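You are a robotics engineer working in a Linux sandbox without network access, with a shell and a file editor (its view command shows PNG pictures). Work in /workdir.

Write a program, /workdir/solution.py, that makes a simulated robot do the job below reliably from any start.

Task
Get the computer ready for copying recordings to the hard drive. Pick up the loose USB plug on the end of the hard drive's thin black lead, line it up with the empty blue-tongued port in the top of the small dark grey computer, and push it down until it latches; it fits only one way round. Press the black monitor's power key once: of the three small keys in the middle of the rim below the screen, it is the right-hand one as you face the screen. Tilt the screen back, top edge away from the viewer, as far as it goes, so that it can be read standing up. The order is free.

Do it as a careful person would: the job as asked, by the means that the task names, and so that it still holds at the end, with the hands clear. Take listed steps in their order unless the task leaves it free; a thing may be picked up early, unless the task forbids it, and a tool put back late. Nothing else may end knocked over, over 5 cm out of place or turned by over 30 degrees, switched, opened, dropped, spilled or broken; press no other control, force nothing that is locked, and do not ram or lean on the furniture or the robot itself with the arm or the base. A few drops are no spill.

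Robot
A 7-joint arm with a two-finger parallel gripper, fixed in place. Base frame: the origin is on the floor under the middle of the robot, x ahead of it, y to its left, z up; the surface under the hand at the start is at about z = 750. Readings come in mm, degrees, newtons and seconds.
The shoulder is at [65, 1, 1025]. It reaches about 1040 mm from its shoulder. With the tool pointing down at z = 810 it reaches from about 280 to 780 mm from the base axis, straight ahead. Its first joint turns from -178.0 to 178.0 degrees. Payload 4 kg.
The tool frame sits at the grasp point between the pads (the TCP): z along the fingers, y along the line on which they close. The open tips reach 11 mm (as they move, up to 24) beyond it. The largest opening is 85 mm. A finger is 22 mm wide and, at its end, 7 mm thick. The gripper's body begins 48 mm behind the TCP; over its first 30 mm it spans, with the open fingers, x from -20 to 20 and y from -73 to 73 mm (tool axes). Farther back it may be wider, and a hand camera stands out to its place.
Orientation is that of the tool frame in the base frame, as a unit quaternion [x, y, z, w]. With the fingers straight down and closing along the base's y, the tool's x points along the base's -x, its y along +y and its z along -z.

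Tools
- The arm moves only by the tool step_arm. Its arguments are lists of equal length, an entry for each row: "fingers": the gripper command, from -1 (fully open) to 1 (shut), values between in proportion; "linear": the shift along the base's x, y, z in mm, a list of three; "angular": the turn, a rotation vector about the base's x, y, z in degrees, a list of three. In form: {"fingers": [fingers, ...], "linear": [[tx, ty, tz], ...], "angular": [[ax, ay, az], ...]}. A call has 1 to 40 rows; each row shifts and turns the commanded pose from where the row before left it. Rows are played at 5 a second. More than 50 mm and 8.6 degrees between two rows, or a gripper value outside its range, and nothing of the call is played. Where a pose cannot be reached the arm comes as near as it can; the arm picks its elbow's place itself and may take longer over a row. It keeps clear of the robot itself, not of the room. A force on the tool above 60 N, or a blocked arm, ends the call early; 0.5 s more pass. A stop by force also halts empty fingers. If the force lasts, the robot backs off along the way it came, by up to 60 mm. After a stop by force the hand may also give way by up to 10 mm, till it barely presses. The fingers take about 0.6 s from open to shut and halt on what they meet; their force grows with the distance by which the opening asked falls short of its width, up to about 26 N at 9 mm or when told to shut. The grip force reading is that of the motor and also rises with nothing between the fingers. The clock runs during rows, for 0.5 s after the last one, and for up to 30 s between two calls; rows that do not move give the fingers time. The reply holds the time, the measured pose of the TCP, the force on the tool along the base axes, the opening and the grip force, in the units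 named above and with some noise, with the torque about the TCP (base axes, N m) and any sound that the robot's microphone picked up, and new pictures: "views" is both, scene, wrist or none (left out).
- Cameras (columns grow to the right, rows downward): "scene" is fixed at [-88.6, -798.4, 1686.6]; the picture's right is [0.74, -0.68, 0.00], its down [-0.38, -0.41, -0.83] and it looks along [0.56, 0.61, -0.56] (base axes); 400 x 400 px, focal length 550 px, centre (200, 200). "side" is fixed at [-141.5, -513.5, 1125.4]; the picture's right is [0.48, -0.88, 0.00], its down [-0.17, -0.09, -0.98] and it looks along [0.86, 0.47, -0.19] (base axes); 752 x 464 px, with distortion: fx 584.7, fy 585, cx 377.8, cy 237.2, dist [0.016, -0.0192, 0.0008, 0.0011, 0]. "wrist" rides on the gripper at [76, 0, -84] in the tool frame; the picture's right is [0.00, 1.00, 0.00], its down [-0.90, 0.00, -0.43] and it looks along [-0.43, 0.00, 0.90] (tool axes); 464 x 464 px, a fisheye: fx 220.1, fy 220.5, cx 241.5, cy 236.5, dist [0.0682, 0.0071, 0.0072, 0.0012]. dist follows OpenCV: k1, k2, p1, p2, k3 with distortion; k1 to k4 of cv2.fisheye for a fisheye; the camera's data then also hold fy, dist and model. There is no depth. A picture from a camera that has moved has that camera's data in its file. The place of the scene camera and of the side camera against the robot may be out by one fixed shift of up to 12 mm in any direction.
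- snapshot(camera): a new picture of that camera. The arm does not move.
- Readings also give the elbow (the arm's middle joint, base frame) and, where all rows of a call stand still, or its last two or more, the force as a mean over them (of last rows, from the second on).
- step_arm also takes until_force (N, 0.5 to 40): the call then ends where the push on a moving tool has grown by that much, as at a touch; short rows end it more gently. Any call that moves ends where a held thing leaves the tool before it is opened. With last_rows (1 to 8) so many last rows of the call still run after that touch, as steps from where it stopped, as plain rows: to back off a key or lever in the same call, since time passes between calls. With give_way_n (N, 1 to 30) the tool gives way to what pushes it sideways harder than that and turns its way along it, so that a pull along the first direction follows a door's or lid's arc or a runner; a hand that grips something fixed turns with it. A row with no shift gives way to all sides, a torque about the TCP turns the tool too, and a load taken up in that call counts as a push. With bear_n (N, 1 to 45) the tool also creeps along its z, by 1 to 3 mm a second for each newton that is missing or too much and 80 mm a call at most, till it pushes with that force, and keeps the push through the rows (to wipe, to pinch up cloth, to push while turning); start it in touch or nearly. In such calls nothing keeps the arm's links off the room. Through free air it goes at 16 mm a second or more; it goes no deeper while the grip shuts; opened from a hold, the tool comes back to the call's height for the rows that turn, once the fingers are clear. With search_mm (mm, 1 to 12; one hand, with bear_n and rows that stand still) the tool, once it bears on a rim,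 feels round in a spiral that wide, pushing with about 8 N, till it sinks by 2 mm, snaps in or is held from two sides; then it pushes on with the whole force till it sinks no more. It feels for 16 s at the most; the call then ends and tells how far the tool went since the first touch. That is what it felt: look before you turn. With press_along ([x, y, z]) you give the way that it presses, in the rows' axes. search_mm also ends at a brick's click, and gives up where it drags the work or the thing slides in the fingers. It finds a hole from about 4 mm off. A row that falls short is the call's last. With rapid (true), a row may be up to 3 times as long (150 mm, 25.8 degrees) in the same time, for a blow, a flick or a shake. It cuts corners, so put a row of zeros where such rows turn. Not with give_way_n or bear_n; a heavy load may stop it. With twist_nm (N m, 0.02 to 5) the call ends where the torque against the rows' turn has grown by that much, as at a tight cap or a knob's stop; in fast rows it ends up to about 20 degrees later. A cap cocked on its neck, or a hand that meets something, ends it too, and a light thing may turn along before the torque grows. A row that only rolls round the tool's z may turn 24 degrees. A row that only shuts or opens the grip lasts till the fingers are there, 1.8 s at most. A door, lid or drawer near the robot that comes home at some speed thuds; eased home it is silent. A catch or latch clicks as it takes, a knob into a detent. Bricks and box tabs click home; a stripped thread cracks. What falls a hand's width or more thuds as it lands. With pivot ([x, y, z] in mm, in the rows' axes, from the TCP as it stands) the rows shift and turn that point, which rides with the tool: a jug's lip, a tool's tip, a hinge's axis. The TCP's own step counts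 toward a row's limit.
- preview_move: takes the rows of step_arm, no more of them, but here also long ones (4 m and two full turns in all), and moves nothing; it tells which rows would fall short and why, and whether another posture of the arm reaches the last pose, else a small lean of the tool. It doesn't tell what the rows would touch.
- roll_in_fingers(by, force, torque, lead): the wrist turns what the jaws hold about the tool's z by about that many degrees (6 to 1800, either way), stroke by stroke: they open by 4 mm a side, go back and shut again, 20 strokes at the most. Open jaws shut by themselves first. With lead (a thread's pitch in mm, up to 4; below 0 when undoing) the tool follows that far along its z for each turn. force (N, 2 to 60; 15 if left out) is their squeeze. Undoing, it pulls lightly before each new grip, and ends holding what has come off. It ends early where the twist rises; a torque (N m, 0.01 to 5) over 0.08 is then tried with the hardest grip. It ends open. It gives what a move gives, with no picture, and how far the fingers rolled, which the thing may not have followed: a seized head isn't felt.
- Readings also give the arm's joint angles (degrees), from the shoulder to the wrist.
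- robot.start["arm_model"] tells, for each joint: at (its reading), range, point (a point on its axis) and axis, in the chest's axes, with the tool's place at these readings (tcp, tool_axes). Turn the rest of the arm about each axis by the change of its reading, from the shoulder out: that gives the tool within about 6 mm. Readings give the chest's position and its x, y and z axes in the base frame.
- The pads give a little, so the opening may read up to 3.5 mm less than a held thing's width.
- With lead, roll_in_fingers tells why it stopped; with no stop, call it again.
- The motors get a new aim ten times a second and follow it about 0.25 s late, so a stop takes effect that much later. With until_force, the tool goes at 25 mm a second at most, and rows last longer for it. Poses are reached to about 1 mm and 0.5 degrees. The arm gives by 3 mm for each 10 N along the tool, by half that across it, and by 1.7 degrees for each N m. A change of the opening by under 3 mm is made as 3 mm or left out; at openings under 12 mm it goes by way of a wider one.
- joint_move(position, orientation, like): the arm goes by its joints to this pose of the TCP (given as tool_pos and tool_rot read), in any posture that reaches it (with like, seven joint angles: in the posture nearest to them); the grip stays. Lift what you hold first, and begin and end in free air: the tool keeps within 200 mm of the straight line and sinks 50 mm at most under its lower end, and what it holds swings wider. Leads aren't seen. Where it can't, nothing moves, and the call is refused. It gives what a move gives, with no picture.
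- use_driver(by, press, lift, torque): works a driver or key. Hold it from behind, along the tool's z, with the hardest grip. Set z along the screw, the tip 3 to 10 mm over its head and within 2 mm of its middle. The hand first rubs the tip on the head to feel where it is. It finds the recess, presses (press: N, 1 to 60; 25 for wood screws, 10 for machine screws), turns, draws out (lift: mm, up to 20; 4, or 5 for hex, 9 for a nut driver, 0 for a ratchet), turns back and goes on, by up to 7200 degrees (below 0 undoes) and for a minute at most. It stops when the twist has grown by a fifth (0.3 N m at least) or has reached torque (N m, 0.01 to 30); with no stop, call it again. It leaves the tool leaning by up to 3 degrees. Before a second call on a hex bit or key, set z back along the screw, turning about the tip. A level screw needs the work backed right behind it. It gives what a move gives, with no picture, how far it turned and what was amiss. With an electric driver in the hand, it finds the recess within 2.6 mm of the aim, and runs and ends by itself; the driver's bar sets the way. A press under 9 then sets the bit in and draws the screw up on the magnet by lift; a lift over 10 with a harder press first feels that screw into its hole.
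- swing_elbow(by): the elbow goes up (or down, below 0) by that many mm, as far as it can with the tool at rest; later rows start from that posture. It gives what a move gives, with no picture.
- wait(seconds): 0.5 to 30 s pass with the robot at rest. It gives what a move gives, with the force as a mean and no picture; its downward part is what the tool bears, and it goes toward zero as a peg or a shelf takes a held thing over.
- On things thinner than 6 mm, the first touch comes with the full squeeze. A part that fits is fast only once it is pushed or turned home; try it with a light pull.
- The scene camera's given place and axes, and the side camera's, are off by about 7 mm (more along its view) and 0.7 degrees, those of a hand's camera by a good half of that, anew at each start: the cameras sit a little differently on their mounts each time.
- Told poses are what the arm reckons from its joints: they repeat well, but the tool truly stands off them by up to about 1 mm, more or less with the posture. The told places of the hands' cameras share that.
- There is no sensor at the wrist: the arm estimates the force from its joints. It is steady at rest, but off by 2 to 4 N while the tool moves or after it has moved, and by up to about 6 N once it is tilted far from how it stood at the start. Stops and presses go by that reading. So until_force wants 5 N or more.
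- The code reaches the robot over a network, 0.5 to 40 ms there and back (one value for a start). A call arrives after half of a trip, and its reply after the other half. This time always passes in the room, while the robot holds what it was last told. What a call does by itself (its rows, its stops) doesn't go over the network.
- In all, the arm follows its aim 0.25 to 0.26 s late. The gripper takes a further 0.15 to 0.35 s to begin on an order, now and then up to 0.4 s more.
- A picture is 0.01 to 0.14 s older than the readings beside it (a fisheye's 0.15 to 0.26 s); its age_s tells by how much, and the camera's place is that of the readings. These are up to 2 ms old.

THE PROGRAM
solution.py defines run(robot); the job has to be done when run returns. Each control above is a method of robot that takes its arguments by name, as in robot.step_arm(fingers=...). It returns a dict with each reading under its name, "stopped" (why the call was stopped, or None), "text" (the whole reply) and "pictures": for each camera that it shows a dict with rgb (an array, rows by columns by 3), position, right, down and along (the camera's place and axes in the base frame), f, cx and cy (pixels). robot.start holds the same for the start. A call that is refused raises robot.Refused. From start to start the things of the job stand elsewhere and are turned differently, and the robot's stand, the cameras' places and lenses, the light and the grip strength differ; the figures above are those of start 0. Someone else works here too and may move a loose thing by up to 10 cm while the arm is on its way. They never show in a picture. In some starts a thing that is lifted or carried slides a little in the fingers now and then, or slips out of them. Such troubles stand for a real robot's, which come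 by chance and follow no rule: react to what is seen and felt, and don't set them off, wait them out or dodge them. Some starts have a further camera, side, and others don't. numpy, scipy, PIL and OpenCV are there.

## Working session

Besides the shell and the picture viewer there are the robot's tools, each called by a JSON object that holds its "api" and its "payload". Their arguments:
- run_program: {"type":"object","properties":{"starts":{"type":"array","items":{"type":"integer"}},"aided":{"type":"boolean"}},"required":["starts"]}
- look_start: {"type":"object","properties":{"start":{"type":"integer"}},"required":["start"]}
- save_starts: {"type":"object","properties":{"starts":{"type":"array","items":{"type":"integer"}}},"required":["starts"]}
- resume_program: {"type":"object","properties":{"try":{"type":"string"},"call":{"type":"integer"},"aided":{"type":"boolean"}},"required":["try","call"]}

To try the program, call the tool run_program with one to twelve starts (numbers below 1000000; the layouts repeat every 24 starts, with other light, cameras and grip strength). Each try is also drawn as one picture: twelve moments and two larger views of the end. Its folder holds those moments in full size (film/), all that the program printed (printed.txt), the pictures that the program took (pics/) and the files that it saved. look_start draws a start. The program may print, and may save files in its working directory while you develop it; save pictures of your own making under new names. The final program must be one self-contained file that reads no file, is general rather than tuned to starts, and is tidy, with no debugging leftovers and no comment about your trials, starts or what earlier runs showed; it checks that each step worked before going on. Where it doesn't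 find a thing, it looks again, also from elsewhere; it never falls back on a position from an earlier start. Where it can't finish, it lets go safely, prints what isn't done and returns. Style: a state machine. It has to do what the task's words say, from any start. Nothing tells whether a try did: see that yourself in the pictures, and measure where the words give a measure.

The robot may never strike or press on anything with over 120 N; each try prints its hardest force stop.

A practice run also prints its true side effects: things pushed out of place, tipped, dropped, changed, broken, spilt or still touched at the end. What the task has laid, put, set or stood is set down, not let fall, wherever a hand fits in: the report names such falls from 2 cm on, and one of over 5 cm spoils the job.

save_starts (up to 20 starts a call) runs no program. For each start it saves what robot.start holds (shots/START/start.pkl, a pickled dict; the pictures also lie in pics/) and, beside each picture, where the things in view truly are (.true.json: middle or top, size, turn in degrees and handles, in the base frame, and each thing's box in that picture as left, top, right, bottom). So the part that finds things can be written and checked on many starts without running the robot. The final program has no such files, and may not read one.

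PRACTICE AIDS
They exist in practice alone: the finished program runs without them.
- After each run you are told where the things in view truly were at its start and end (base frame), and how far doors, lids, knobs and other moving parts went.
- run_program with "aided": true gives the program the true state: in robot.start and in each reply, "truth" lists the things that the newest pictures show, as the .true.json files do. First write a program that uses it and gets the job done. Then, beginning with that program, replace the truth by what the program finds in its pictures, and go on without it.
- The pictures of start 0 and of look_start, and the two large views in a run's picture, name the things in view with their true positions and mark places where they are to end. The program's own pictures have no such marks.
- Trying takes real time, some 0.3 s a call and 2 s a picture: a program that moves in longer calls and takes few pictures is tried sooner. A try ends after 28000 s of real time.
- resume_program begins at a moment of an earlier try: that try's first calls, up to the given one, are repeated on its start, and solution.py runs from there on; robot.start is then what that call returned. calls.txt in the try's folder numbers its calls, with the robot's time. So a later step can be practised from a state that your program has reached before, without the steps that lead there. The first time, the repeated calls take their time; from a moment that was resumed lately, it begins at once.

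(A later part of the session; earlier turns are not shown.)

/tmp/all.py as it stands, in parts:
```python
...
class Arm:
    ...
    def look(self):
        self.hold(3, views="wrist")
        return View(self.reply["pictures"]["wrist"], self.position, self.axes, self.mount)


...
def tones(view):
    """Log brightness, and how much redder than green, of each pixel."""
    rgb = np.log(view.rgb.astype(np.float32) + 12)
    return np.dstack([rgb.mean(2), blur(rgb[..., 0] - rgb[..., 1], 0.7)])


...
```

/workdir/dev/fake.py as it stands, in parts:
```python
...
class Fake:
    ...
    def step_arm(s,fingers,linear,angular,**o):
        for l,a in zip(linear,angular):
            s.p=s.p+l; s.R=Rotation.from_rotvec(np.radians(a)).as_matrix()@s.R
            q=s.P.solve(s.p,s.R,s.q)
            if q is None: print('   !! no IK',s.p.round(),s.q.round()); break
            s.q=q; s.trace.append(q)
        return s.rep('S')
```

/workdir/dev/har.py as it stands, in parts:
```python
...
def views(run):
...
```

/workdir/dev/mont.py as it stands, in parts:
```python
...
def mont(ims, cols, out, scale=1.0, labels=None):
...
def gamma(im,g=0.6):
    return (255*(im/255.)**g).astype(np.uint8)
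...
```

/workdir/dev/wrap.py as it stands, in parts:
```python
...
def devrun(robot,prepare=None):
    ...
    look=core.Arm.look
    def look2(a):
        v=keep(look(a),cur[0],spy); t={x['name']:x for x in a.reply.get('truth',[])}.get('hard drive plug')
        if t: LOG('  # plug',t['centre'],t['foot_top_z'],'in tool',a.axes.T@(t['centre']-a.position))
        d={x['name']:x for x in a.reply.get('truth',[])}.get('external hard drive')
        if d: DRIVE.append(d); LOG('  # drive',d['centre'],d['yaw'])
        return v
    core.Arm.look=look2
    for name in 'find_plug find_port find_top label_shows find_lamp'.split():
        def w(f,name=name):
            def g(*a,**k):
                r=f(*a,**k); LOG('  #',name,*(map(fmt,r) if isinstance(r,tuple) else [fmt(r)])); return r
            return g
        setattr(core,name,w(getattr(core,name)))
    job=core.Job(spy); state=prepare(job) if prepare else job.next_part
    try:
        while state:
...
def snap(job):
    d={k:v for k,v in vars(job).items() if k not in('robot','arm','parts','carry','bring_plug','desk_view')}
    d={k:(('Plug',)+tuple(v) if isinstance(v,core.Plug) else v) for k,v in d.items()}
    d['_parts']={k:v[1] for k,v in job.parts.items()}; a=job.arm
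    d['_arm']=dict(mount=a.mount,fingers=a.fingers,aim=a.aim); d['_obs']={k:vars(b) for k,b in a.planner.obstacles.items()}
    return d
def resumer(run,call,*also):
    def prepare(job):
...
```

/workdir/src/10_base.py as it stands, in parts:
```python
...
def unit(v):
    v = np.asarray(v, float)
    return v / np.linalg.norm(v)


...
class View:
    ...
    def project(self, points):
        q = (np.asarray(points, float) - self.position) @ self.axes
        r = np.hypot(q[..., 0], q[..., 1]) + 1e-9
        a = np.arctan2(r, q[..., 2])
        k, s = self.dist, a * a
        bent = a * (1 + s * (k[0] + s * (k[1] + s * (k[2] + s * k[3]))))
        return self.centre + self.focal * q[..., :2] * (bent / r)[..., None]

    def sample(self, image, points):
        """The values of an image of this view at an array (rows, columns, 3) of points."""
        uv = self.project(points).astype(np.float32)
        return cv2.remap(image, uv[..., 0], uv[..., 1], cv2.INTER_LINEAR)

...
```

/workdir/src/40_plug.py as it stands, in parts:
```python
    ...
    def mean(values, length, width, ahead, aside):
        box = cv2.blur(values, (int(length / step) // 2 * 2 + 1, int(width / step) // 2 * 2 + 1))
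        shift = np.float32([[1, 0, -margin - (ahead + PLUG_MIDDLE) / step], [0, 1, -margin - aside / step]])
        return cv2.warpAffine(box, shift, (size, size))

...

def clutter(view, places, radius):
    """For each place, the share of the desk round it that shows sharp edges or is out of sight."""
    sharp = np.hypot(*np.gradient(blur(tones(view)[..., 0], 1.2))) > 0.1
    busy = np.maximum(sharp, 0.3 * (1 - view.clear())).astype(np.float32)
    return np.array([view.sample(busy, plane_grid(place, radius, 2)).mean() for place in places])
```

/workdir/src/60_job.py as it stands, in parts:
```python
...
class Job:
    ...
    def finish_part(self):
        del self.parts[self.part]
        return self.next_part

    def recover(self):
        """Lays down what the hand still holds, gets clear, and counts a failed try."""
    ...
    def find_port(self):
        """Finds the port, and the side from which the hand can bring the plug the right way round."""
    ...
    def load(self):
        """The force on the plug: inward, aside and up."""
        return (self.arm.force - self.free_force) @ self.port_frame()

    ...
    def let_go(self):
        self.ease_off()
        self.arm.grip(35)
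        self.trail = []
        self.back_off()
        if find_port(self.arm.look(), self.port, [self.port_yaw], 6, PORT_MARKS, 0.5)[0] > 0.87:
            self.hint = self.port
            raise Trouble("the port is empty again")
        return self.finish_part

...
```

```bash
cd /workdir && cat dev/har.py | head -60; cat dev/crop.py; cat dev/core.py; for d in runs/0{49,50,62}*; do echo -n "$(basename $d) "; sed -n '/== let_go/,/== next_part/p' $d/log.txt | grep "# find_port" | awk '{printf "%s ",$3}'; done
```

```text
"""Dev harness: logs every call, records views."""
import sys,pickle,os; sys.path.insert(0,'/workdir/dev')
import numpy as np
SKIP=('time','tool_pos','tool_rot','contact_force','ft_torque','opening','finger_force','joint angles','elbow','chest position','chest axes',"joints allow a turn about the tool's z of",'mean force')
def LOG(*a):
    with open('log.txt','a') as f: print(*a,file=f)
class Spy:
    def __init__(s,r): s.r=r; s.start=r.start; s.Refused=r.Refused; s.n=0; s.last=r.start; s.T={t['name']:t for t in r.start.get('truth',[])}
    def __getattr__(s,k):
        f=getattr(s.r,k)
        def g(**a):
            l=f(**a)
            if k=='preview_move': return l
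            s.n+=1
            for t in l.get('truth',[]): s.T[t['name']]=t
            if 'tool_pos' in l:
                s.last=l
                ex=[x for x in l['text'].split('\n') if x.split(':')[0] not in SKIP and 'picture' not in x]
                LOG(s.n,k[:5],l['time'],l['tool_pos'],'F',l['contact_force'],'o',l['opening'],l['finger_force'],'q',[round(x) for x in l['joint angles']],l['stopped'] or '',ex or '','PIC' if l.get('pictures') else '')
            return l
        return g
def keep(v,tag,spy=None):
    with open('views.pkl','ab') as f: pickle.dump((tag,v.rgb,v.focal,v.centre,v.dist,v.position,v.axes,dict(spy.T) if spy else {},v.tcp,v.tool),f)
    return v
def views(run):
    import core; out=[]
    with open(f'/workdir/runs/{run}/views.pkl','rb') as f:
        while True:
            try: t=pickle.load(f)
            except EOFError: return out
            v=core.View.__new__(core.View); v.tag,v.rgb,v.focal,v.centre,v.dist,v.position,v.axes,v.T=t[:8]; out.append(v)
            v.picture=dict(rgb=v.rgb,f=v.focal[0],fy=v.focal[1],cx=v.centre[0]+.5,cy=v.centre[1]+.5,dist=v.dist)
            if len(t)>8: v.tcp,v.tool=t[8:]; continue
            if os.path.exists(f'/workdir/runs/{run}/mount.pkl'):
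                m=pickle.load(open(f'/workdir/runs/{run}/mount.pkl','rb')); v.tool=v.axes@m[1].T; v.tcp=v.position-v.tool@m[0]; v.mount=m

DATA=[f'033_start{s}' for s in (96,100,101,105,108,113,114,116,118,143)]
def truth_of(run):
    import geo; return geo.truth(int(run.split('start')[1])%24)
# crop.py RUN tagfilter first last : crops round the true plug
import sys; sys.path.insert(0,'/workdir/dev')
from har import *; from mont import *
V=views(sys.argv[1]); ims=[];names=[]
idx=[int(x) for x in sys.argv[2:]]
for i in idx:
    v=V[i]; p=np.array(v.T['hard drive plug']['centre']); u,w=np.rint(v.project(p)).astype(int); r=36
    im=np.pad(v.rgb,((r,r),(r,r),(0,0)))[w:w+2*r,u:u+2*r,::-1]
    ims.append(gamma(im,.75)); names.append(f'{i} {v.tag} {np.linalg.norm(v.position-p):.0f}')
mont(ims,4,'/workdir/view/a.png',4,names)
"""Loads the pieces in src/ as one namespace (dev only)."""
import glob as _g
for _f in sorted(_g.glob('/workdir/src/*.py')): exec(compile(open(_f).read(),_f,'exec'))
049_start28 0.82 049_start39 0.74 050_start30 0.78 050_start31 0.74 050_start32 0.82 050_start35 0.76 050_start37 0.75 050_start38 0.8 050_start40 0.74 050_start43 0.74 050_start44 050_start45 0.74 050_start46 0.74 050_start53 0.75 062_start210 0.75 062_start212 0.84 062_start221 0.82 
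```

```bash
cd /workdir && cat > dev/t30.py <<'EOF'
import sys,glob; sys.path.insert(0,'/workdir/dev')
from har import *; from mont import *
import core,cv2
ims=[];names=[]
for d in sorted(glob.glob('/workdir/runs/062*')+glob.glob('/workdir/runs/050*')):
    r=d.split('/')[-1]
    for v in views(r):
        if v.tag=='let_go':
            p=np.array(v.T['hard drive plug']['centre']); u,w=np.rint(v.project(p)).astype(int); R=50
            ims.append(gamma(np.pad(v.rgb,((R,R),(R,R),(0,0)))[w:w+2*R,u:u+2*R,::-1],.7)); names.append(r[9:])
mont(ims[-10:],5,'/workdir/view/a.png',2.5,names[-10:])
EOF
python3 dev/t30.py && echo ok
```

```text
ok
```

View /workdir/view/a.png

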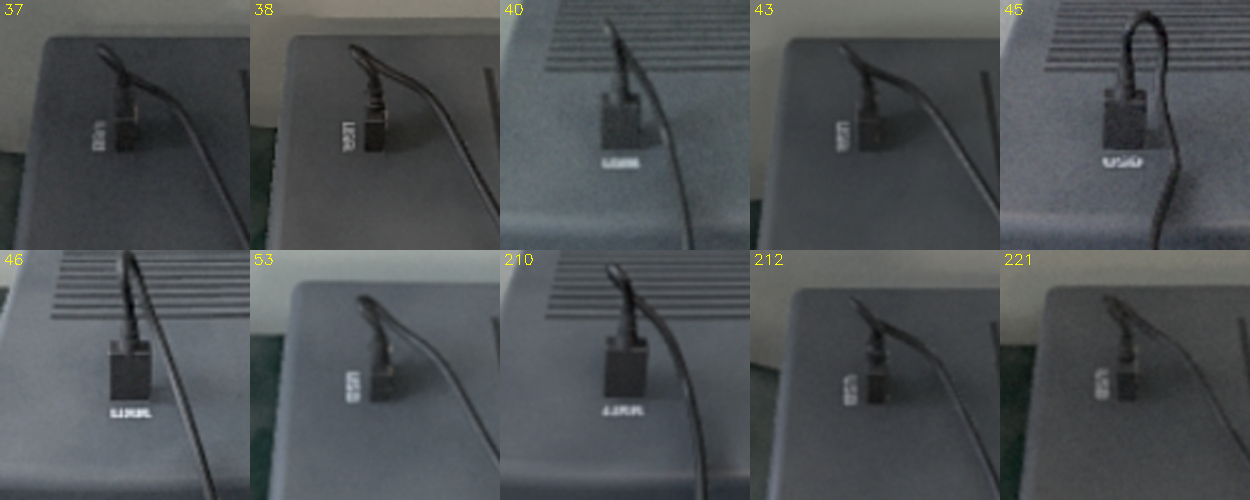

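```bash
cd /workdir && cat > dev/t31.py <<'EOF'
import sys,glob,pickle; sys.path.insert(0,'/workdir/dev')
from har import *
import core,cv2
from core import *
def plug_stands(view, port):
    aside = unit(np.cross(port - view.position, UP))
    grid = port + np.arange(14, 21)[:, None, None] * UP + np.arange(-24, 25)[None, :, None] * aside
    profile = view.sample(tones(view)[..., 0], grid).mean(0)
    return np.median(profile) - ndimage.uniform_filter1d(profile, 5)[20:29].min()
for d in sorted(glob.glob('/workdir/runs/062*')+glob.glob('/workdir/runs/050*')+glob.glob('/workdir/runs/049*')):
    r=d.split('/')[-1]; port=None
    with open(d+'/states.pkl','rb') as f:
        while True:
            try: n,name,s=pickle.load(f)
            except EOFError: break
            if s.get('port') is not None and port is None: port=s['port']; bw=s['by_width']
    print(r,bw,[(v.tag[:6],round(float(plug_stands(v,port)),2),round(float(np.degrees(np.arcsin((v.position-port)[2]/np.linalg.norm(v.position-port)))))) for v in views(r) if v.tag in('let_go','find_port')])
EOF
python3 dev/t31.py
```

```text
049_start28 False [('find_p', 0.01, 51), ('find_p', 0.47, 67), ('let_go', 0.21, 57)]
049_start39 True [('find_p', 0.02, 68), ('find_p', 0.03, 53), ('let_go', 0.52, 41)]
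050_start30 False [('find_p', -0.01, 54), ('find_p', 0.21, 66), ('let_go', 0.38, 57)]
050_start31 False [('find_p', -0.0, 53), ('find_p', 0.57, 67), ('let_go', 0.34, 58)]
050_start32 False [('find_p', -0.01, 53), ('find_p', 0.34, 66), ('let_go', 0.24, 57)]
050_start35 False [('find_p', -0.0, 53), ('find_p', 0.53, 68), ('let_go', 0.21, 59)]
050_start37 False [('find_p', -0.0, 53), ('find_p', 0.41, 67), ('let_go', 0.24, 57)]
050_start38 False [('find_p', -0.01, 53), ('find_p', 0.54, 67), ('let_go', 0.39, 58)]
050_start40 True [('find_p', 0.05, 68), ('find_p', 0.03, 52), ('let_go', 0.45, 42)]
050_start43 False [('find_p', 0.0, 52), ('find_p', 0.24, 65), ('let_go', 0.32, 56)]
050_start44 False [('find_p', 0.02, 53), ('find_p', 0.34, 66)]
050_start45 True [('find_p', 0.02, 68), ('find_p', 0.01, 53), ('let_go', 0.61, 39)]
050_start46 True [('find_p', 0.01, 71), ('find_p', -0.0, 53), ('let_go', 0.84, 42)]
050_start53 False [('find_p', -0.01, 55), ('find_p', 0.63, 69), ('let_go', 0.34, 60)]
062_start210 True [('find_p', 0.06, 67), ('find_p', 0.02, 52), ('let_go', 0.68, 40)]
062_start212 False [('find_p', -0.01, 55), ('find_p', 0.45, 67), ('let_go', 0.25, 58)]
062_start221 False [('find_p', 0.0, 54), ('find_p', 0.43, 67), ('let_go', 0.3, 58)]
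```

```bash
cd /workdir && for rng in "17, 24" "18, 28" "20, 30"; do sed "s/np.arange(14, 21)/np.arange($rng)/" dev/t31.py > /tmp/t31.py; echo "$rng"; python3 /tmp/t31.py | python3 -c "
import sys,ast
A=[];B=[];C=[]
for l in sys.stdin:
    for t,s,e in ast.literal_eval(l[l.index('['):]): (A if t=='let_go' else B if e<60 else C).append(s)
print('plugged',sorted(A)); print('empty<60',sorted(B)[-4:],'empty steep',sorted(C)[-6:])"; done
```

```text
17, 24
plugged [0.3, 0.32, 0.38, 0.41, 0.42, 0.43, 0.48, 0.49, 0.54, 0.55, 0.57, 0.57, 0.59, 0.65, 0.71, 0.85]
empty<60 [0.01, 0.02, 0.02, 0.03] empty steep [0.12, 0.13, 0.14, 0.16, 0.21, 0.3]
18, 28
plugged [0.32, 0.33, 0.4, 0.4, 0.45, 0.46, 0.5, 0.5, 0.55, 0.6, 0.63, 0.64, 0.69, 0.74, 0.75, 0.91]
empty<60 [0.01, 0.01, 0.01, 0.02] empty steep [0.03, 0.04, 0.04, 0.07, 0.07, 0.12]
20, 30
plugged [0.32, 0.37, 0.37, 0.41, 0.44, 0.47, 0.52, 0.55, 0.55, 0.62, 0.65, 0.69, 0.7, 0.72, 0.73, 0.89]
empty<60 [0.01, 0.01, 0.01, 0.02] empty steep [0.02, 0.02, 0.04, 0.04, 0.04, 0.05]
```

```bash
cd /workdir && python3 - <<'EOF'
p='/workdir/src/40_plug.py'; s=open(p).read()
s=s.replace('''def clutter(view, places, radius):''','''def plug_stands(view, port):
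    """How much darker than the computer's top beside it the picture is where a plug in the port would end."""
    aside = unit(np.cross(port - view.position, UP))
    grid = port + np.arange(20, 30)[:, None, None] * UP + np.arange(-24, 25)[None, :, None] * aside
    profile = view.sample(tones(view)[..., 0], grid).mean(0)
    return np.median(profile) - ndimage.uniform_filter1d(profile, 5)[20:29].min()


def clutter(view, places, radius):''')
open(p,'w').write(s)
p='/workdir/src/60_job.py'; s=open(p).read()
s=s.replace('''        if find_port(self.arm.look(), self.port, [self.port_yaw], 6, PORT_MARKS, 0.5)[0] > 0.87:''','''        if plug_stands(self.arm.look(), self.port) < 0.15:''')
open(p,'w').write(s)
EOF
sed -i 's/label_shows find_lamp/label_shows find_lamp plug_stands/' dev/wrap.py
cat > solution.py <<'EOF'
import numpy as np
from scipy.spatial.transform import Rotation
np.set_printoptions(precision=1,suppress=True)
def run(robot):
    r=robot.step_arm(fingers=[1,1],linear=[[0,0,0]]*2,angular=[[0,0,0]]*2,views="wrist")
    t={x['name']:x for x in r['truth']}
    R=Rotation.from_quat(r['tool_rot']).as_matrix(); p=np.array(r['tool_pos'])
    print(r['tool_pos'],r['contact_force'],r['opening'],R[:,2],t.get('hard drive plug'), R.T@(t['hard drive plug']['centre']-p))
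EOF
sed -n 84,102p runs/060_start210/calls.txt; ls runs/060_start210/pics | grep png | tr '\n' ' '
```

```text
84 186.8 s step_arm
85 187.9 s step_arm
86 189.0 s step_arm
87 190.2 s step_arm
88 191.3 s step_arm
89 192.4 s step_arm
90 193.6 s step_arm
91 194.7 s step_arm
92 195.8 s step_arm
93 197.0 s step_arm
94 198.1 s step_arm
95 199.2 s step_arm
96 200.4 s step_arm
97 201.5 s step_arm
98 202.8 s step_arm
99 204.9 s step_arm
100 206.5 s step_arm
101 211.3 s step_arm
102 212.4 s step_arm
000_scene.png 000_side.png 000_wrist.png 006_wrist.png 009_wrist.png 011_wrist.png 014_wrist.png 018_wrist.png 023_wrist.png 033_wrist.png 036_wrist.png 038_wrist.png 043_wrist.png 061_wrist.png 065_wrist.png 075_wrist.png 097_wrist.png 204_wrist.png 206_wrist.png 208_wrist.png 211_wrist.png 234_wrist.png 237_wrist.png 239_wrist.png 241_wrist.png 244_wrist.png 258_wrist.png 310_wrist.png 314_wrist.png 316_wrist.png 321_wrist.png 343_wrist.png 
```

{"api": "resume_program", "payload": {"try": "060_start210", "call": 100, "aided": true}}

```text
start 210: the program ran to its end; ended at 207 s after 1 calls; force stops 0; side effects: usb plug is still touched; drive lead is still touched; picture: runs/063_start210/film.png
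truly, at the start (base frame, mm): hard drive plug middle [442.0, 41.0, 757.0], turned 33.0 degrees; small computer middle [810.0, 333.0, 815.0], turned -92.0 degrees; monitor screen middle [636.0, -134.0, 962.0], turned to 0.0 degrees (shut -15.0, open 4.0); tuner display middle [516.0, -95.0, 800.0], turned to -0.0 degrees (shut -150.0, open 150.0); mahogany ukulele g string tuning peg middle [445.0, -149.0, 776.0], turned to -0.0 degrees (shut 0.0, open 360.0); nail clipper lever middle [437.0, -193.0, 768.0], turned to -0.0 degrees (shut 0.0, open 28.0); mahogany ukulele c string tuning peg middle [460.0, -118.0, 768.0], turned to -0.0 degrees (shut 0.0, open 360.0); mahogany ukulele a string tuning peg middle [521.0, -186.0, 776.0], turned to -0.0 degrees (shut 0.0, open 360.0); clip tuner middle [513.0, -104.0, 774.0], turned -26.0 degrees; nail clipper middle [436.0, -187.0, 756.0], turned -80.0 degrees; mahogany ukulele e string tuning peg middle [536.0, -155.0, 767.0], turned to -0.0 degrees (shut 0.0, open 360.0); mahogany ukulele g string middle [366.0, -366.0, 818.0], slid to 0.0 (shut 0.0, open 3.0); mahogany ukulele c string middle [376.0, -371.0, 818.0], slid to 0.0 (shut 0.0, open 3.0); pliers handle middle [433.0, -78.0, 758.0], turned to -0.0 degrees (shut 0.0, open 62.0); mahogany ukulele e string middle [386.0, -376.0, 818.0], slid to 0.0 (shut 0.0, open 3.0); opened string packet middle [366.0, -214.0, 755.0], turned -52.0 degrees
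truly, at the end (base frame, mm): hard drive plug middle [757.0, 360.0, 916.0], turned -93.0 degrees; small computer middle [810.0, 333.0, 815.0], turned -92.0 degrees; monitor screen middle [636.0, -134.0, 962.0], turned to 0.0 degrees (shut -15.0, open 4.0); hard drive lead middle [696.0, 328.0, 835.0]; video plug middle [868.0, 260.0, 895.0], turned -92.0 degrees; capo lever middle [739.0, 465.0, 755.0], turned to 0.0 degrees (shut 0.0, open -24.0); ukulele capo middle [733.0, 492.0, 755.0], turned -90.0 degrees; external hard drive middle [703.0, 200.0, 758.0], turned -116.0 degrees; monitor video lead middle [764.0, 91.0, 785.0]; wax tin lid middle [785.0, 635.0, 768.0], turned -90.0 degrees; computer cord middle [970.0, 199.0, 778.0]; wax tin middle [785.0, 635.0, 760.0], turned -90.0 degrees; stubby screwdriver middle [925.0, 570.0, 766.0], turned -65.0 degrees; computer plug middle [1018.0, 140.0, 880.0], turned -90.0 degrees; monitor cord middle [759.0, 41.0, 763.0]; polishing sponge middle [785.0, 760.0, 764.0]
truly, parts that move: monitor screen turns from -15 (shut) to 4 (open) degrees: 0 at the start, 0 to 0 on the way, 0 at the end; tuner display turns from -150 (shut) to 150 (open) degrees: -0 at the start, -0 to -0 on the way, -0 at the end; mahogany ukulele g string tuning peg turns from 0 (shut) to 360 (open) degrees: -0 at the start, -0 to -0 on the way, -0 at the end; nail clipper lever turns from 0 (shut) to 28 (open) degrees: -0 at the start, -0 to -0 on the way, -0 at the end; mahogany ukulele c string tuning peg turns from 0 (shut) to 360 (open) degrees: -0 at the start, -0 to -0 on the way, -0 at the end; mahogany ukulele a string tuning peg turns from 0 (shut) to 360 (open) degrees: -0 at the start, -0 to -0 on the way, -0 at the end; mahogany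 ukulele e string tuning peg turns from 0 (shut) to 360 (open) degrees: -0 at the start, -0 to -0 on the way, -0 at the end; mahogany ukulele g string slides from 0 (shut) to 3 (open) mm: 0 at the start, 0 to 0 on the way, 0 at the end
[734.9, 361.6, 924.0] [1.4, 1.6, 2.2] 14.7 [ 1. -0.  0.] {'name': 'hard drive plug', 'centre': [757.0, 360.0, 916.0], 'size': [15.0, 8.0, 46.0], 'yaw': -93.0, 'tilt': 23, 'foot_top_z': [893.0, 939.0]} [-8.   0.8 22.1]
```

```bash
cd /workdir && sed -n 50,86p runs/060_start210/calls.txt | awk '{printf "%s:%s:%s ", $1,$2,substr($4,1,1)}'; echo; sed -n '/== view_plug/,/== sweep/p' runs/062_start210/log.txt | cut -c1-150 | head -50
```

```text
50:116.3:j 51:119.5:j 52:122.6:j 53:125.8:j 54:128.9:j 55:130.7:j 56:131.8:s 57:134.8:s 58:136.4:s 59:137.8:s 60:139.3:s 61:144.0:s 62:145.8:s 63:147.3:s 64:148.0:s 65:150.2:s 66:154.3:s 67:155.4:s 68:157.4:s 69:158.1:s 70:161.0:s 71:161.8:s 72:165.3:s 73:166.0:s 74:167.2:s 75:170.3:j 76:173.2:j 77:174.7:s 78:175.9:s 79:181.1:s 80:182.2:s 81:183.4:s 82:184.5:s 83:185.6:s 84:186.8:s 85:187.9:s 86:189.0:s 
== view_plug call 49
50 joint 115.8 [273.0, 207.9, 881.4] F [-0.3, 1.1, -0.8] o 85.3 0.0 q [21, 19, -1, 126, -30, 47, 91]   
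51 joint 118.9 [277.6, 235.3, 893.1] F [-0.1, -0.5, 0.0] o 85.3 0.0 q [30, 19, 0, 120, -23, 50, 43]   
52 joint 122.1 [281.6, 265.6, 908.4] F [-0.7, -1.7, -1.0] o 85.3 0.0 q [39, 19, 0, 114, -15, 53, -6]   
53 joint 125.2 [283.5, 302.2, 928.1] F [0.0, 0.9, 1.5] o 85.3 0.0 q [49, 19, 1, 108, -8, 56, -54]   
54 joint 128.4 [282.6, 343.5, 954.5] F [1.1, -0.8, -0.5] o 85.3 0.1 q [58, 19, 1, 101, -1, 60, -102]   
55 joint 130.2 [282.2, 343.5, 834.9] F [2.1, 0.3, -1.1] o 85.3 0.1 q [58, 30, 1, 111, -1, 39, -102]   
56 step_ 131.3 [282.3, 343.6, 835.3] F [2.0, 0.2, -1.2] o 85.3 0.1 q [58, 30, 1, 111, -1, 39, -102]   PIC
  # plug [335.0, 290.0, 757.0] [750.0, 765.0] in tool [75.4 -0.8 78.1]
  # find_plug 1.96 [333.9 290.4 750. ] 134 edge
== roll_plug call 56
57 step_ 134.3 [282.3, 343.6, 835.2] F [1.9, 0.2, -1.2] o 16.0 0.0 q [58, 30, 1, 111, -1, 39, -102]   
58 step_ 135.9 [353.9, 298.8, 801.7] F [0.7, 0.0, 0.1] o 16.0 0.1 q [46, 53, 2, 78, -2, 79, -90]   
59 step_ 137.3 [354.0, 299.1, 783.1] F [0.4, 0.3, 1.2] o 16.0 0.1 q [46, 55, 2, 78, -2, 77, -90]   
60 step_ 138.8 [354.3, 299.4, 780.4] F [0.2, -0.2, 8.3] o 16.4 1.5 q [46, 55, 2, 78, -2, 77, -90]   
61 step_ 143.6 [343.4, 288.5, 777.6] F [-0.5, -2.2, 7.4] o 16.4 2.8 q [46, 54, 2, 82, -2, 74, -90]   
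62 step_ 145.5 [343.9, 289.4, 777.1] F [0.5, -0.9, 6.9] o 15.1 35.9 q [46, 54, 2, 82, -2, 74, -90]   
63 step_ 147.3 [335.7, 280.5, 782.1] F [-0.1, 0.6, 0.8] o 15.1 36.1 q [46, 35, 2, 116, -2, 28, -90]   
64 step_ 148.1 [334.8, 280.9, 784.4] F [-0.4, -0.2, 2.1] o 15.1 36.4 q [47, 35, 2, 116, -2, 29, -90]   
== bed_plug call 64
65 step_ 150.2 [334.4, 280.8, 776.0] F [-3.5, -2.1, 19.6] o 14.7 36.0 q [46, 36, 2, 117, -2, 27, -89]   
66 step_ 154.3 [335.5, 281.3, 774.3] F [-2.2, -1.8, 18.6] o 14.7 35.8 q [47, 36, 2, 117, -2, 27, -89]   
67 step_ 155.4 [335.5, 281.3, 774.3] F [-0.9, -0.7, 9.7] o 14.7 35.8 q [47, 36, 2, 117, -3, 27, -89]   
== bring_plug call 67
68 step_ 157.4 [335.0, 280.5, 850.2] F [-1.0, 0.8, 0.2] o 14.7 36.5 q [48, 27, 3, 113, -2, 40, -89]   
69 step_ 158.1 [335.7, 281.2, 854.7] F [-1.1, -2.0, 0.3] o 14.7 35.5 q [48, 26, 3, 113, -2, 40, -89]   
70 step_ 161.0 [463.1, 190.7, 909.6] F [1.1, -0.8, -0.3] o 15.1 35.9 q [16, 28, -13, 98, 8, 55, -10]   
71 step_ 164.4 [684.4, 282.1, 1029.5] F [1.1, 1.0, 1.2] o 14.7 36.1 q [23, 27, -2, 95, 18, 11, -19]   
72 step_ 165.1 [683.5, 280.4, 1030.2] F [0.7, 0.3, 0.5] o 14.7 36.1 q [24, 26, -2, 95, 18, 11, -19]   
73 step_ 166.2 [683.6, 280.3, 1030.1] F [0.4, 0.2, 0.6] o 14.7 36.0 q [24, 26, -2, 95, 18, 11, -19]   PIC
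  # plug [693.0, 283.0, 1012.0] [993.0, 1031.0] in tool [-7.   0.9 19.3]
  # drive [690.0, 175.0, 758.0] -90.0
  # find_port 0.49 [744.  361.6 880. ] 268.0
74 joint 169.3 [701.5, 436.9, 1002.9] F [1.6, 0.7, 1.4] o 14.7 36.0 q [38, 42, 1, 98, -17, -33, -2]   
75 joint 172.2 [670.9, 361.7, 959.5] F [-0.4, 1.9, 2.0] o 14.7 35.9 q [51, 57, 0, 100, -54, -76, 18]   
76 step_ 173.8 [720.8, 361.8, 935.0] F [0.8, 1.1, 1.6] o 14.7 35.6 q [47, 62, 2, 92, -51, -72, 18]   
== touch_top call 76
77 step_ 174.9 [731.5, 361.6, 923.7] F [0.7, 0.5, 4.3] o 14.7 35.9 q [47, 64, 3, 90, -51, -71, 18]   
78 step_ 180.1 [730.9, 361.6, 910.2] F [0.6, 0.6, 5.2] o 14.7 35.7 q [47, 66, 3, 89, -51, -72, 17] stopped in row 23: the force on the tool changed by
  # nudge [9.8 0.1 0.3] [-0.1  0.1  0.9] 
79 step_ 181.2 [730.7, 361.6, 910.0] F [-0.6, 0.1, 8.5] o 14.7 35.8 q [47, 66, 3, 89, -51, -72, 17]   
  # nudge [9.8 0.1 0.2] [-1.3 -0.4  4.2] 
== sweep call 79
```

{"api": "resume_program", "payload": {"try": "060_start210", "call": 78, "aided": true}}

```text
start 210: the program ran to its end; ended at 177 s after 1 calls; force stops 0; side effects: usb plug is still touched; drive lead is still touched; picture: runs/064_start210/film.png
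truly, at the start (base frame, mm): hard drive plug middle [442.0, 41.0, 757.0], turned 33.0 degrees; small computer middle [810.0, 333.0, 815.0], turned -92.0 degrees; monitor screen middle [636.0, -134.0, 962.0], turned to 0.0 degrees (shut -15.0, open 4.0); tuner display middle [516.0, -95.0, 800.0], turned to -0.0 degrees (shut -150.0, open 150.0); mahogany ukulele g string tuning peg middle [445.0, -149.0, 776.0], turned to -0.0 degrees (shut 0.0, open 360.0); nail clipper lever middle [437.0, -193.0, 768.0], turned to -0.0 degrees (shut 0.0, open 28.0); mahogany ukulele c string tuning peg middle [460.0, -118.0, 768.0], turned to -0.0 degrees (shut 0.0, open 360.0); mahogany ukulele a string tuning peg middle [521.0, -186.0, 776.0], turned to -0.0 degrees (shut 0.0, open 360.0); clip tuner middle [513.0, -104.0, 774.0], turned -26.0 degrees; nail clipper middle [436.0, -187.0, 756.0], turned -80.0 degrees; mahogany ukulele e string tuning peg middle [536.0, -155.0, 767.0], turned to -0.0 degrees (shut 0.0, open 360.0); mahogany ukulele g string middle [366.0, -366.0, 818.0], slid to 0.0 (shut 0.0, open 3.0); mahogany ukulele c string middle [376.0, -371.0, 818.0], slid to 0.0 (shut 0.0, open 3.0); pliers handle middle [433.0, -78.0, 758.0], turned to -0.0 degrees (shut 0.0, open 62.0); mahogany ukulele e string middle [386.0, -376.0, 818.0], slid to 0.0 (shut 0.0, open 3.0); opened string packet middle [366.0, -214.0, 755.0], turned -52.0 degrees
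truly, at the end (base frame, mm): hard drive plug middle [754.0, 359.0, 916.0], turned -93.0 degrees; small computer middle [810.0, 333.0, 815.0], turned -92.0 degrees; monitor screen middle [636.0, -134.0, 962.0], turned to 0.0 degrees (shut -15.0, open 4.0); hard drive lead middle [695.0, 328.0, 833.0]; video plug middle [868.0, 260.0, 895.0], turned -92.0 degrees; capo lever middle [739.0, 465.0, 755.0], turned to 0.0 degrees (shut 0.0, open -24.0); ukulele capo middle [733.0, 492.0, 755.0], turned -90.0 degrees; external hard drive middle [703.0, 200.0, 758.0], turned -116.0 degrees; monitor video lead middle [764.0, 91.0, 785.0]; wax tin lid middle [785.0, 635.0, 768.0], turned -90.0 degrees; computer cord middle [970.0, 199.0, 778.0]; wax tin middle [785.0, 635.0, 760.0], turned -90.0 degrees; stubby screwdriver middle [925.0, 570.0, 766.0], turned -65.0 degrees; computer plug middle [1018.0, 140.0, 880.0], turned -90.0 degrees; monitor cord middle [759.0, 41.0, 763.0]; polishing sponge middle [785.0, 760.0, 764.0]
truly, parts that move: monitor screen turns from -15 (shut) to 4 (open) degrees: 0 at the start, 0 to 0 on the way, 0 at the end; tuner display turns from -150 (shut) to 150 (open) degrees: -0 at the start, -0 to -0 on the way, -0 at the end; mahogany ukulele g string tuning peg turns from 0 (shut) to 360 (open) degrees: -0 at the start, -0 to -0 on the way, -0 at the end; nail clipper lever turns from 0 (shut) to 28 (open) degrees: -0 at the start, -0 to -0 on the way, -0 at the end; mahogany ukulele c string tuning peg turns from 0 (shut) to 360 (open) degrees: -0 at the start, -0 to -0 on the way, -0 at the end; mahogany ukulele a string tuning peg turns from 0 (shut) to 360 (open) degrees: -0 at the start, -0 to -0 on the way, -0 at the end; mahogany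 ukulele e string tuning peg turns from 0 (shut) to 360 (open) degrees: -0 at the start, -0 to -0 on the way, -0 at the end; mahogany ukulele g string slides from 0 (shut) to 3 (open) mm: 0 at the start, 0 to 0 on the way, 0 at the end
[731.6, 361.1, 924.1] [0.8, 0.9, 2.6] 14.7 [ 1. -0.  0.] {'name': 'hard drive plug', 'centre': [754.0, 359.0, 916.0], 'size': [15.0, 8.0, 46.0], 'yaw': -93.0, 'tilt': 23, 'foot_top_z': [894.0, 939.0]} [-8.1  1.1 22.5]
```

{"api": "resume_program", "payload": {"try": "060_start210", "call": 69, "aided": true}}

```text
start 210: the program ran to its end; ended at 159 s after 1 calls; force stops 0; side effects: usb plug is still touched; picture: runs/065_start210/film.png
truly, at the start (base frame, mm): hard drive plug middle [442.0, 41.0, 757.0], turned 33.0 degrees; small computer middle [810.0, 333.0, 815.0], turned -92.0 degrees; monitor screen middle [636.0, -134.0, 962.0], turned to 0.0 degrees (shut -15.0, open 4.0); tuner display middle [516.0, -95.0, 800.0], turned to -0.0 degrees (shut -150.0, open 150.0); mahogany ukulele g string tuning peg middle [445.0, -149.0, 776.0], turned to -0.0 degrees (shut 0.0, open 360.0); nail clipper lever middle [437.0, -193.0, 768.0], turned to -0.0 degrees (shut 0.0, open 28.0); mahogany ukulele c string tuning peg middle [460.0, -118.0, 768.0], turned to -0.0 degrees (shut 0.0, open 360.0); mahogany ukulele a string tuning peg middle [521.0, -186.0, 776.0], turned to -0.0 degrees (shut 0.0, open 360.0); clip tuner middle [513.0, -104.0, 774.0], turned -26.0 degrees; nail clipper middle [436.0, -187.0, 756.0], turned -80.0 degrees; mahogany ukulele e string tuning peg middle [536.0, -155.0, 767.0], turned to -0.0 degrees (shut 0.0, open 360.0); mahogany ukulele g string middle [366.0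, -366.0, 818.0], slid to 0.0 (shut 0.0, open 3.0); mahogany ukulele c string middle [376.0, -371.0, 818.0], slid to 0.0 (shut 0.0, open 3.0); pliers handle middle [433.0, -78.0, 758.0], turned to -0.0 degrees (shut 0.0, open 62.0); mahogany ukulele e string middle [386.0, -376.0, 818.0], slid to 0.0 (shut 0.0, open 3.0); opened string packet middle [366.0, -214.0, 755.0], turned -52.0 degrees
truly, at the end (base frame, mm): hard drive plug middle [332.0, 286.0, 832.0], turned -136.0 degrees; small computer middle [810.0, 333.0, 815.0], turned -92.0 degrees; monitor screen middle [636.0, -134.0, 962.0], turned to 0.0 degrees (shut -15.0, open 4.0); hard drive lead middle [509.0, 242.0, 780.0]; spruce ukulele e string tuning peg middle [548.0, 539.0, 765.0], turned to 0.0 degrees (shut 0.0, open 360.0); side cutting pliers middle [353.0, -79.0, 757.0], turned -90.0 degrees; spruce ukulele a string tuning peg middle [548.0, 573.0, 774.0], turned to 0.0 degrees (shut 0.0, open 360.0); pliers handle middle [433.0, -78.0, 758.0], turned to -0.0 degrees (shut 0.0, open 62.0); tuner display middle [516.0, -95.0, 800.0], turned to -0.0 degrees (shut -150.0, open 150.0); mahogany ukulele c string tuning peg middle [460.0, -118.0, 768.0], turned to -0.0 degrees (shut 0.0, open 360.0); clip tuner middle [513.0, -104.0, 774.0], turned -26.0 degrees; long white string offcut middle [314.0, -142.0, 754.0]; mahogany ukulele g string tuning peg middle [445.0, -149.0, 776.0], turned to -0.0 degrees (shut 0.0, open 360.0)
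truly, parts that move: monitor screen turns from -15 (shut) to 4 (open) degrees: 0 at the start, 0 to 0 on the way, 0 at the end; tuner display turns from -150 (shut) to 150 (open) degrees: -0 at the start, -0 to -0 on the way, -0 at the end; mahogany ukulele g string tuning peg turns from 0 (shut) to 360 (open) degrees: -0 at the start, -0 to -0 on the way, -0 at the end; nail clipper lever turns from 0 (shut) to 28 (open) degrees: -0 at the start, -0 to -0 on the way, -0 at the end; mahogany ukulele c string tuning peg turns from 0 (shut) to 360 (open) degrees: -0 at the start, -0 to -0 on the way, -0 at the end; mahogany ukulele a string tuning peg turns from 0 (shut) to 360 (open) degrees: -0 at the start, -0 to -0 on the way, -0 at the end; mahogany ukulele e string tuning peg turns from 0 (shut) to 360 (open) degrees: -0 at the start, -0 to -0 on the way, -0 at the end; mahogany ukulele g string slides from 0 (shut) to 3 (open) mm: 0 at the start, 0 to 0 on the way, 0 at the end
[337.2, 280.7, 854.4] [-1.8, -1.0, -0.2] 15.1 [ 0. -0. -1.] {'name': 'hard drive plug', 'centre': [332.0, 286.0, 832.0], 'size': [15.0, 8.0, 46.0], 'yaw': -136.0, 'tilt': 111, 'foot_top_z': [819.0, 845.0]} [-7.5  0.  22.4]
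```

```bash
cd /workdir && python3 - <<'EOF'
import cv2,numpy as np
a=[cv2.imread(f) for f in ('runs/060_start210/pics/097_wrist.png','runs/060_start210/pics/258_wrist.png')]
import glob
a.append(cv2.imread(sorted(glob.glob('runs/062_start210/pics/*_wrist.png'))[-7]))
print(sorted(glob.glob('runs/062_start210/pics/*_wrist.png'))[-9:])
t=[cv2.resize((255*(x[190:330,190:300]/255.)**.7).astype(np.uint8),None,fx=3.5,fy=3.5,interpolation=cv2.INTER_CUBIC) for x in a]
cv2.imwrite('view/a.png',np.hstack(t))
EOF
```

```text
['runs/062_start210/pics/065_wrist.png', 'runs/062_start210/pics/075_wrist.png', 'runs/062_start210/pics/096_wrist.png', 'runs/062_start210/pics/131_wrist.png', 'runs/062_start210/pics/135_wrist.png', 'runs/062_start210/pics/137_wrist.png', 'runs/062_start210/pics/143_wrist.png', 'runs/062_start210/pics/167_wrist.png', 'runs/062_start210/pics/206_wrist.png']
```

```bash
cd /workdir && python3 - <<'EOF'
import cv2,numpy as np
a=[cv2.imread(f) for f in ('runs/060_start210/pics/097_wrist.png','runs/060_start210/pics/258_wrist.png','runs/062_start210/pics/096_wrist.png')]
t=[cv2.resize((255*(x[180:340,185:300]/255.)**.7).astype(np.uint8),None,fx=3.6,fy=3.6,interpolation=cv2.INTER_CUBIC) for x in a]
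cv2.imwrite('view/a.png',np.hstack(t))
EOF
```

```text
(no output)
```

View /workdir/view/a.png

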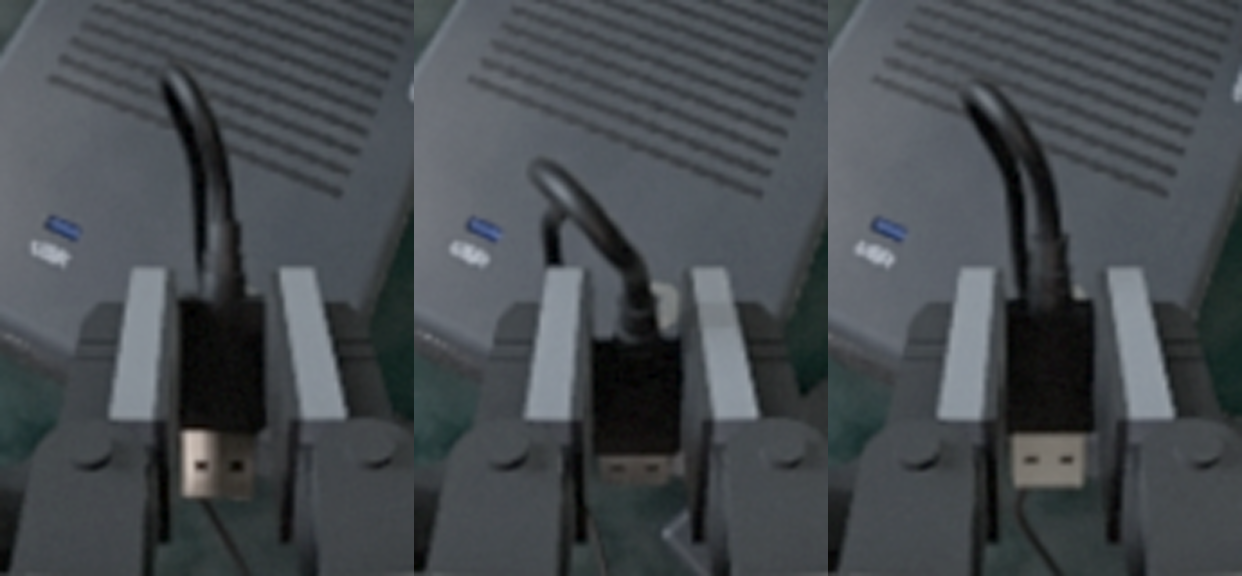

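```bash
cd /workdir && ls runs/064_start210/pics runs/065_start210/pics | tr '\n' ' '; python3 - <<'EOF'
import cv2,numpy as np,glob
a=[cv2.imread(sorted(glob.glob(f'runs/{r}_start210/pics/*_wrist.png'))[-1]) for r in ('065','064')]+[cv2.imread('runs/060_start210/pics/097_wrist.png')]
t=[cv2.resize((255*(x[180:340,185:300]/255.)**.7).astype(np.uint8),None,fx=3.6,fy=3.6,interpolation=cv2.INTER_CUBIC) for x in a]
cv2.imwrite('view/a.png',np.hstack(t))
EOF
```

```text
runs/064_start210/pics: 104_wrist.json 104_wrist.png  runs/065_start210/pics: 093_wrist.json 093_wrist.png 
```

View /workdir/view/a.png

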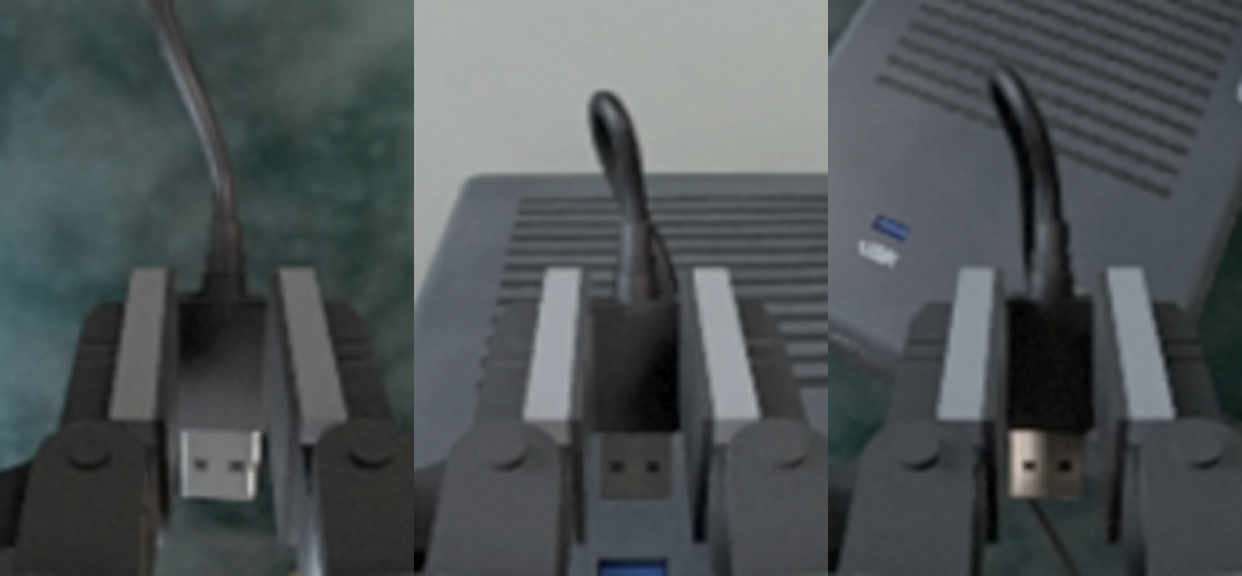

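```bash
cd /workdir && cat > solution.py <<'EOF'
import sys; sys.path.insert(0,'/workdir/dev')
from wrap import *
def run(robot): devrun(robot,only_plug(resumer('062_start210',76)))
EOF
cat >> dev/wrap.py <<'EOF'

def only_plug(prepare,peek=True):
    """stop after the plug part (or its first trouble); log the true plug after each state"""
    def p(job):
        first=prepare(job)
        job.recover=lambda: None
        job.finish_part=lambda: None
        job.recover.__name__='stop'; job.finish_part.__name__='done'
        return first
    return p
EOF
```

```text
(no output)
```

{"api": "resume_program", "payload": {"try": "060_start210", "call": 77, "aided": true}}

```text
start 210: the program ran to its end; ended at 175 s after 0 calls; force stops 0; side effects: usb plug is still touched; drive lead is still touched; picture: runs/066_start210/film.png
truly, at the start (base frame, mm): hard drive plug middle [442.0, 41.0, 757.0], turned 33.0 degrees; small computer middle [810.0, 333.0, 815.0], turned -92.0 degrees; monitor screen middle [636.0, -134.0, 962.0], turned to 0.0 degrees (shut -15.0, open 4.0); tuner display middle [516.0, -95.0, 800.0], turned to -0.0 degrees (shut -150.0, open 150.0); mahogany ukulele g string tuning peg middle [445.0, -149.0, 776.0], turned to -0.0 degrees (shut 0.0, open 360.0); nail clipper lever middle [437.0, -193.0, 768.0], turned to -0.0 degrees (shut 0.0, open 28.0); mahogany ukulele c string tuning peg middle [460.0, -118.0, 768.0], turned to -0.0 degrees (shut 0.0, open 360.0); mahogany ukulele a string tuning peg middle [521.0, -186.0, 776.0], turned to -0.0 degrees (shut 0.0, open 360.0); clip tuner middle [513.0, -104.0, 774.0], turned -26.0 degrees; nail clipper middle [436.0, -187.0, 756.0], turned -80.0 degrees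; mahogany ukulele e string tuning peg middle [536.0, -155.0, 767.0], turned to -0.0 degrees (shut 0.0, open 360.0); mahogany ukulele g string middle [366.0, -366.0, 818.0], slid to 0.0 (shut 0.0, open 3.0); mahogany ukulele c string middle [376.0, -371.0, 818.0], slid to 0.0 (shut 0.0, open 3.0); pliers handle middle [433.0, -78.0, 758.0], turned to -0.0 degrees (shut 0.0, open 62.0); mahogany ukulele e string middle [386.0, -376.0, 818.0], slid to 0.0 (shut 0.0, open 3.0); opened string packet middle [366.0, -214.0, 755.0], turned -52.0 degrees
truly, at the end (base frame, mm): hard drive plug middle [745.0, 359.0, 927.0], turned -96.0 degrees; small computer middle [810.0, 333.0, 815.0], turned -92.0 degrees; monitor screen middle [636.0, -134.0, 962.0], turned to 0.0 degrees (shut -15.0, open 4.0); hard drive lead middle [695.0, 327.0, 835.0]; video plug middle [868.0, 260.0, 895.0], turned -92.0 degrees; capo lever middle [739.0, 465.0, 755.0], turned to 0.0 degrees (shut 0.0, open -24.0); ukulele capo middle [733.0, 492.0, 755.0], turned -90.0 degrees; external hard drive middle [703.0, 200.0, 758.0], turned -116.0 degrees; monitor video lead middle [764.0, 91.0, 785.0]; wax tin lid middle [785.0, 635.0, 768.0], turned -90.0 degrees; wax tin middle [785.0, 635.0, 760.0], turned -90.0 degrees; computer cord middle [970.0, 199.0, 778.0]; stubby screwdriver middle [925.0, 570.0, 766.0], turned -65.0 degrees; monitor cord middle [759.0, 41.0, 763.0]; computer plug middle [1018.0, 140.0, 880.0], turned -90.0 degrees; polishing sponge middle [785.0, 760.0, 764.0]
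truly, parts that move: monitor screen turns from -15 (shut) to 4 (open) degrees: 0 at the start, 0 to 0 on the way, 0 at the end; tuner display turns from -150 (shut) to 150 (open) degrees: -0 at the start, -0 to -0 on the way, -0 at the end; mahogany ukulele g string tuning peg turns from 0 (shut) to 360 (open) degrees: -0 at the start, -0 to -0 on the way, -0 at the end; nail clipper lever turns from 0 (shut) to 28 (open) degrees: -0 at the start, -0 to -0 on the way, -0 at the end; mahogany ukulele c string tuning peg turns from 0 (shut) to 360 (open) degrees: -0 at the start, -0 to -0 on the way, -0 at the end; mahogany ukulele a string tuning peg turns from 0 (shut) to 360 (open) degrees: -0 at the start, -0 to -0 on the way, -0 at the end; mahogany ukulele e string tuning peg turns from 0 (shut) to 360 (open) degrees: -0 at the start, -0 to -0 on the way, -0 at the end; mahogany ukulele g string slides from 0 (shut) to 3 (open) mm: 0 at the start, 0 to 0 on the way, 0 at the end
CRASH
```

```bash
cd /workdir && tail -5 runs/066_start210/log.txt | cut -c1-200; python3 - <<'EOF'
import pickle
with open('/workdir/runs/062_start210/states.pkl','rb') as f:
    while True:
        try: n,name,d=pickle.load(f); print(n,name,end='; ')
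        except EOFError: break
EOF
```

```text
  File "/workdir/dev/wrap.py", line 31, in devrun
    with open('states.pkl','ab') as f: pickle.dump((spy.n,cur[0],snap(job)),f)
                                       ~~~~~~~~~~~^^^^^^^^^^^^^^^^^^^^^^^^^^^^
AttributeError: Can't get local object 'only_plug.<locals>.p.<locals>.<lambda>'

0 next_part; 0 survey; 11 next_part; 11 find_port; 19 seek_plug; 27 choose_spot; 29 check_lie; 29 shift_plug; 46 check_lie; 49 view_plug; 56 roll_plug; 64 bed_plug; 67 bring_plug; 76 touch_top; 79 sweep; 85 push_home; 94 let_go; 104 finish_part; 104 next_part; 104 find_key; 114 feel_rim; 130 press_key; 139 finish_part; 139 next_part; 139 push_screen; 165 finish_part; 165 next_part; 165 withdraw; 
```

```bash
cd /workdir && sed -i "s/if k not in('robot','arm','parts','carry','bring_plug','desk_view')/if k not in('robot','arm','parts','desk_view') and not callable(v)/" dev/wrap.py && grep -n "callable" dev/wrap.py | cut -c1-80
```

```text
42:    d={k:v for k,v in vars(job).items() if k not in('robot','arm','parts','de
```

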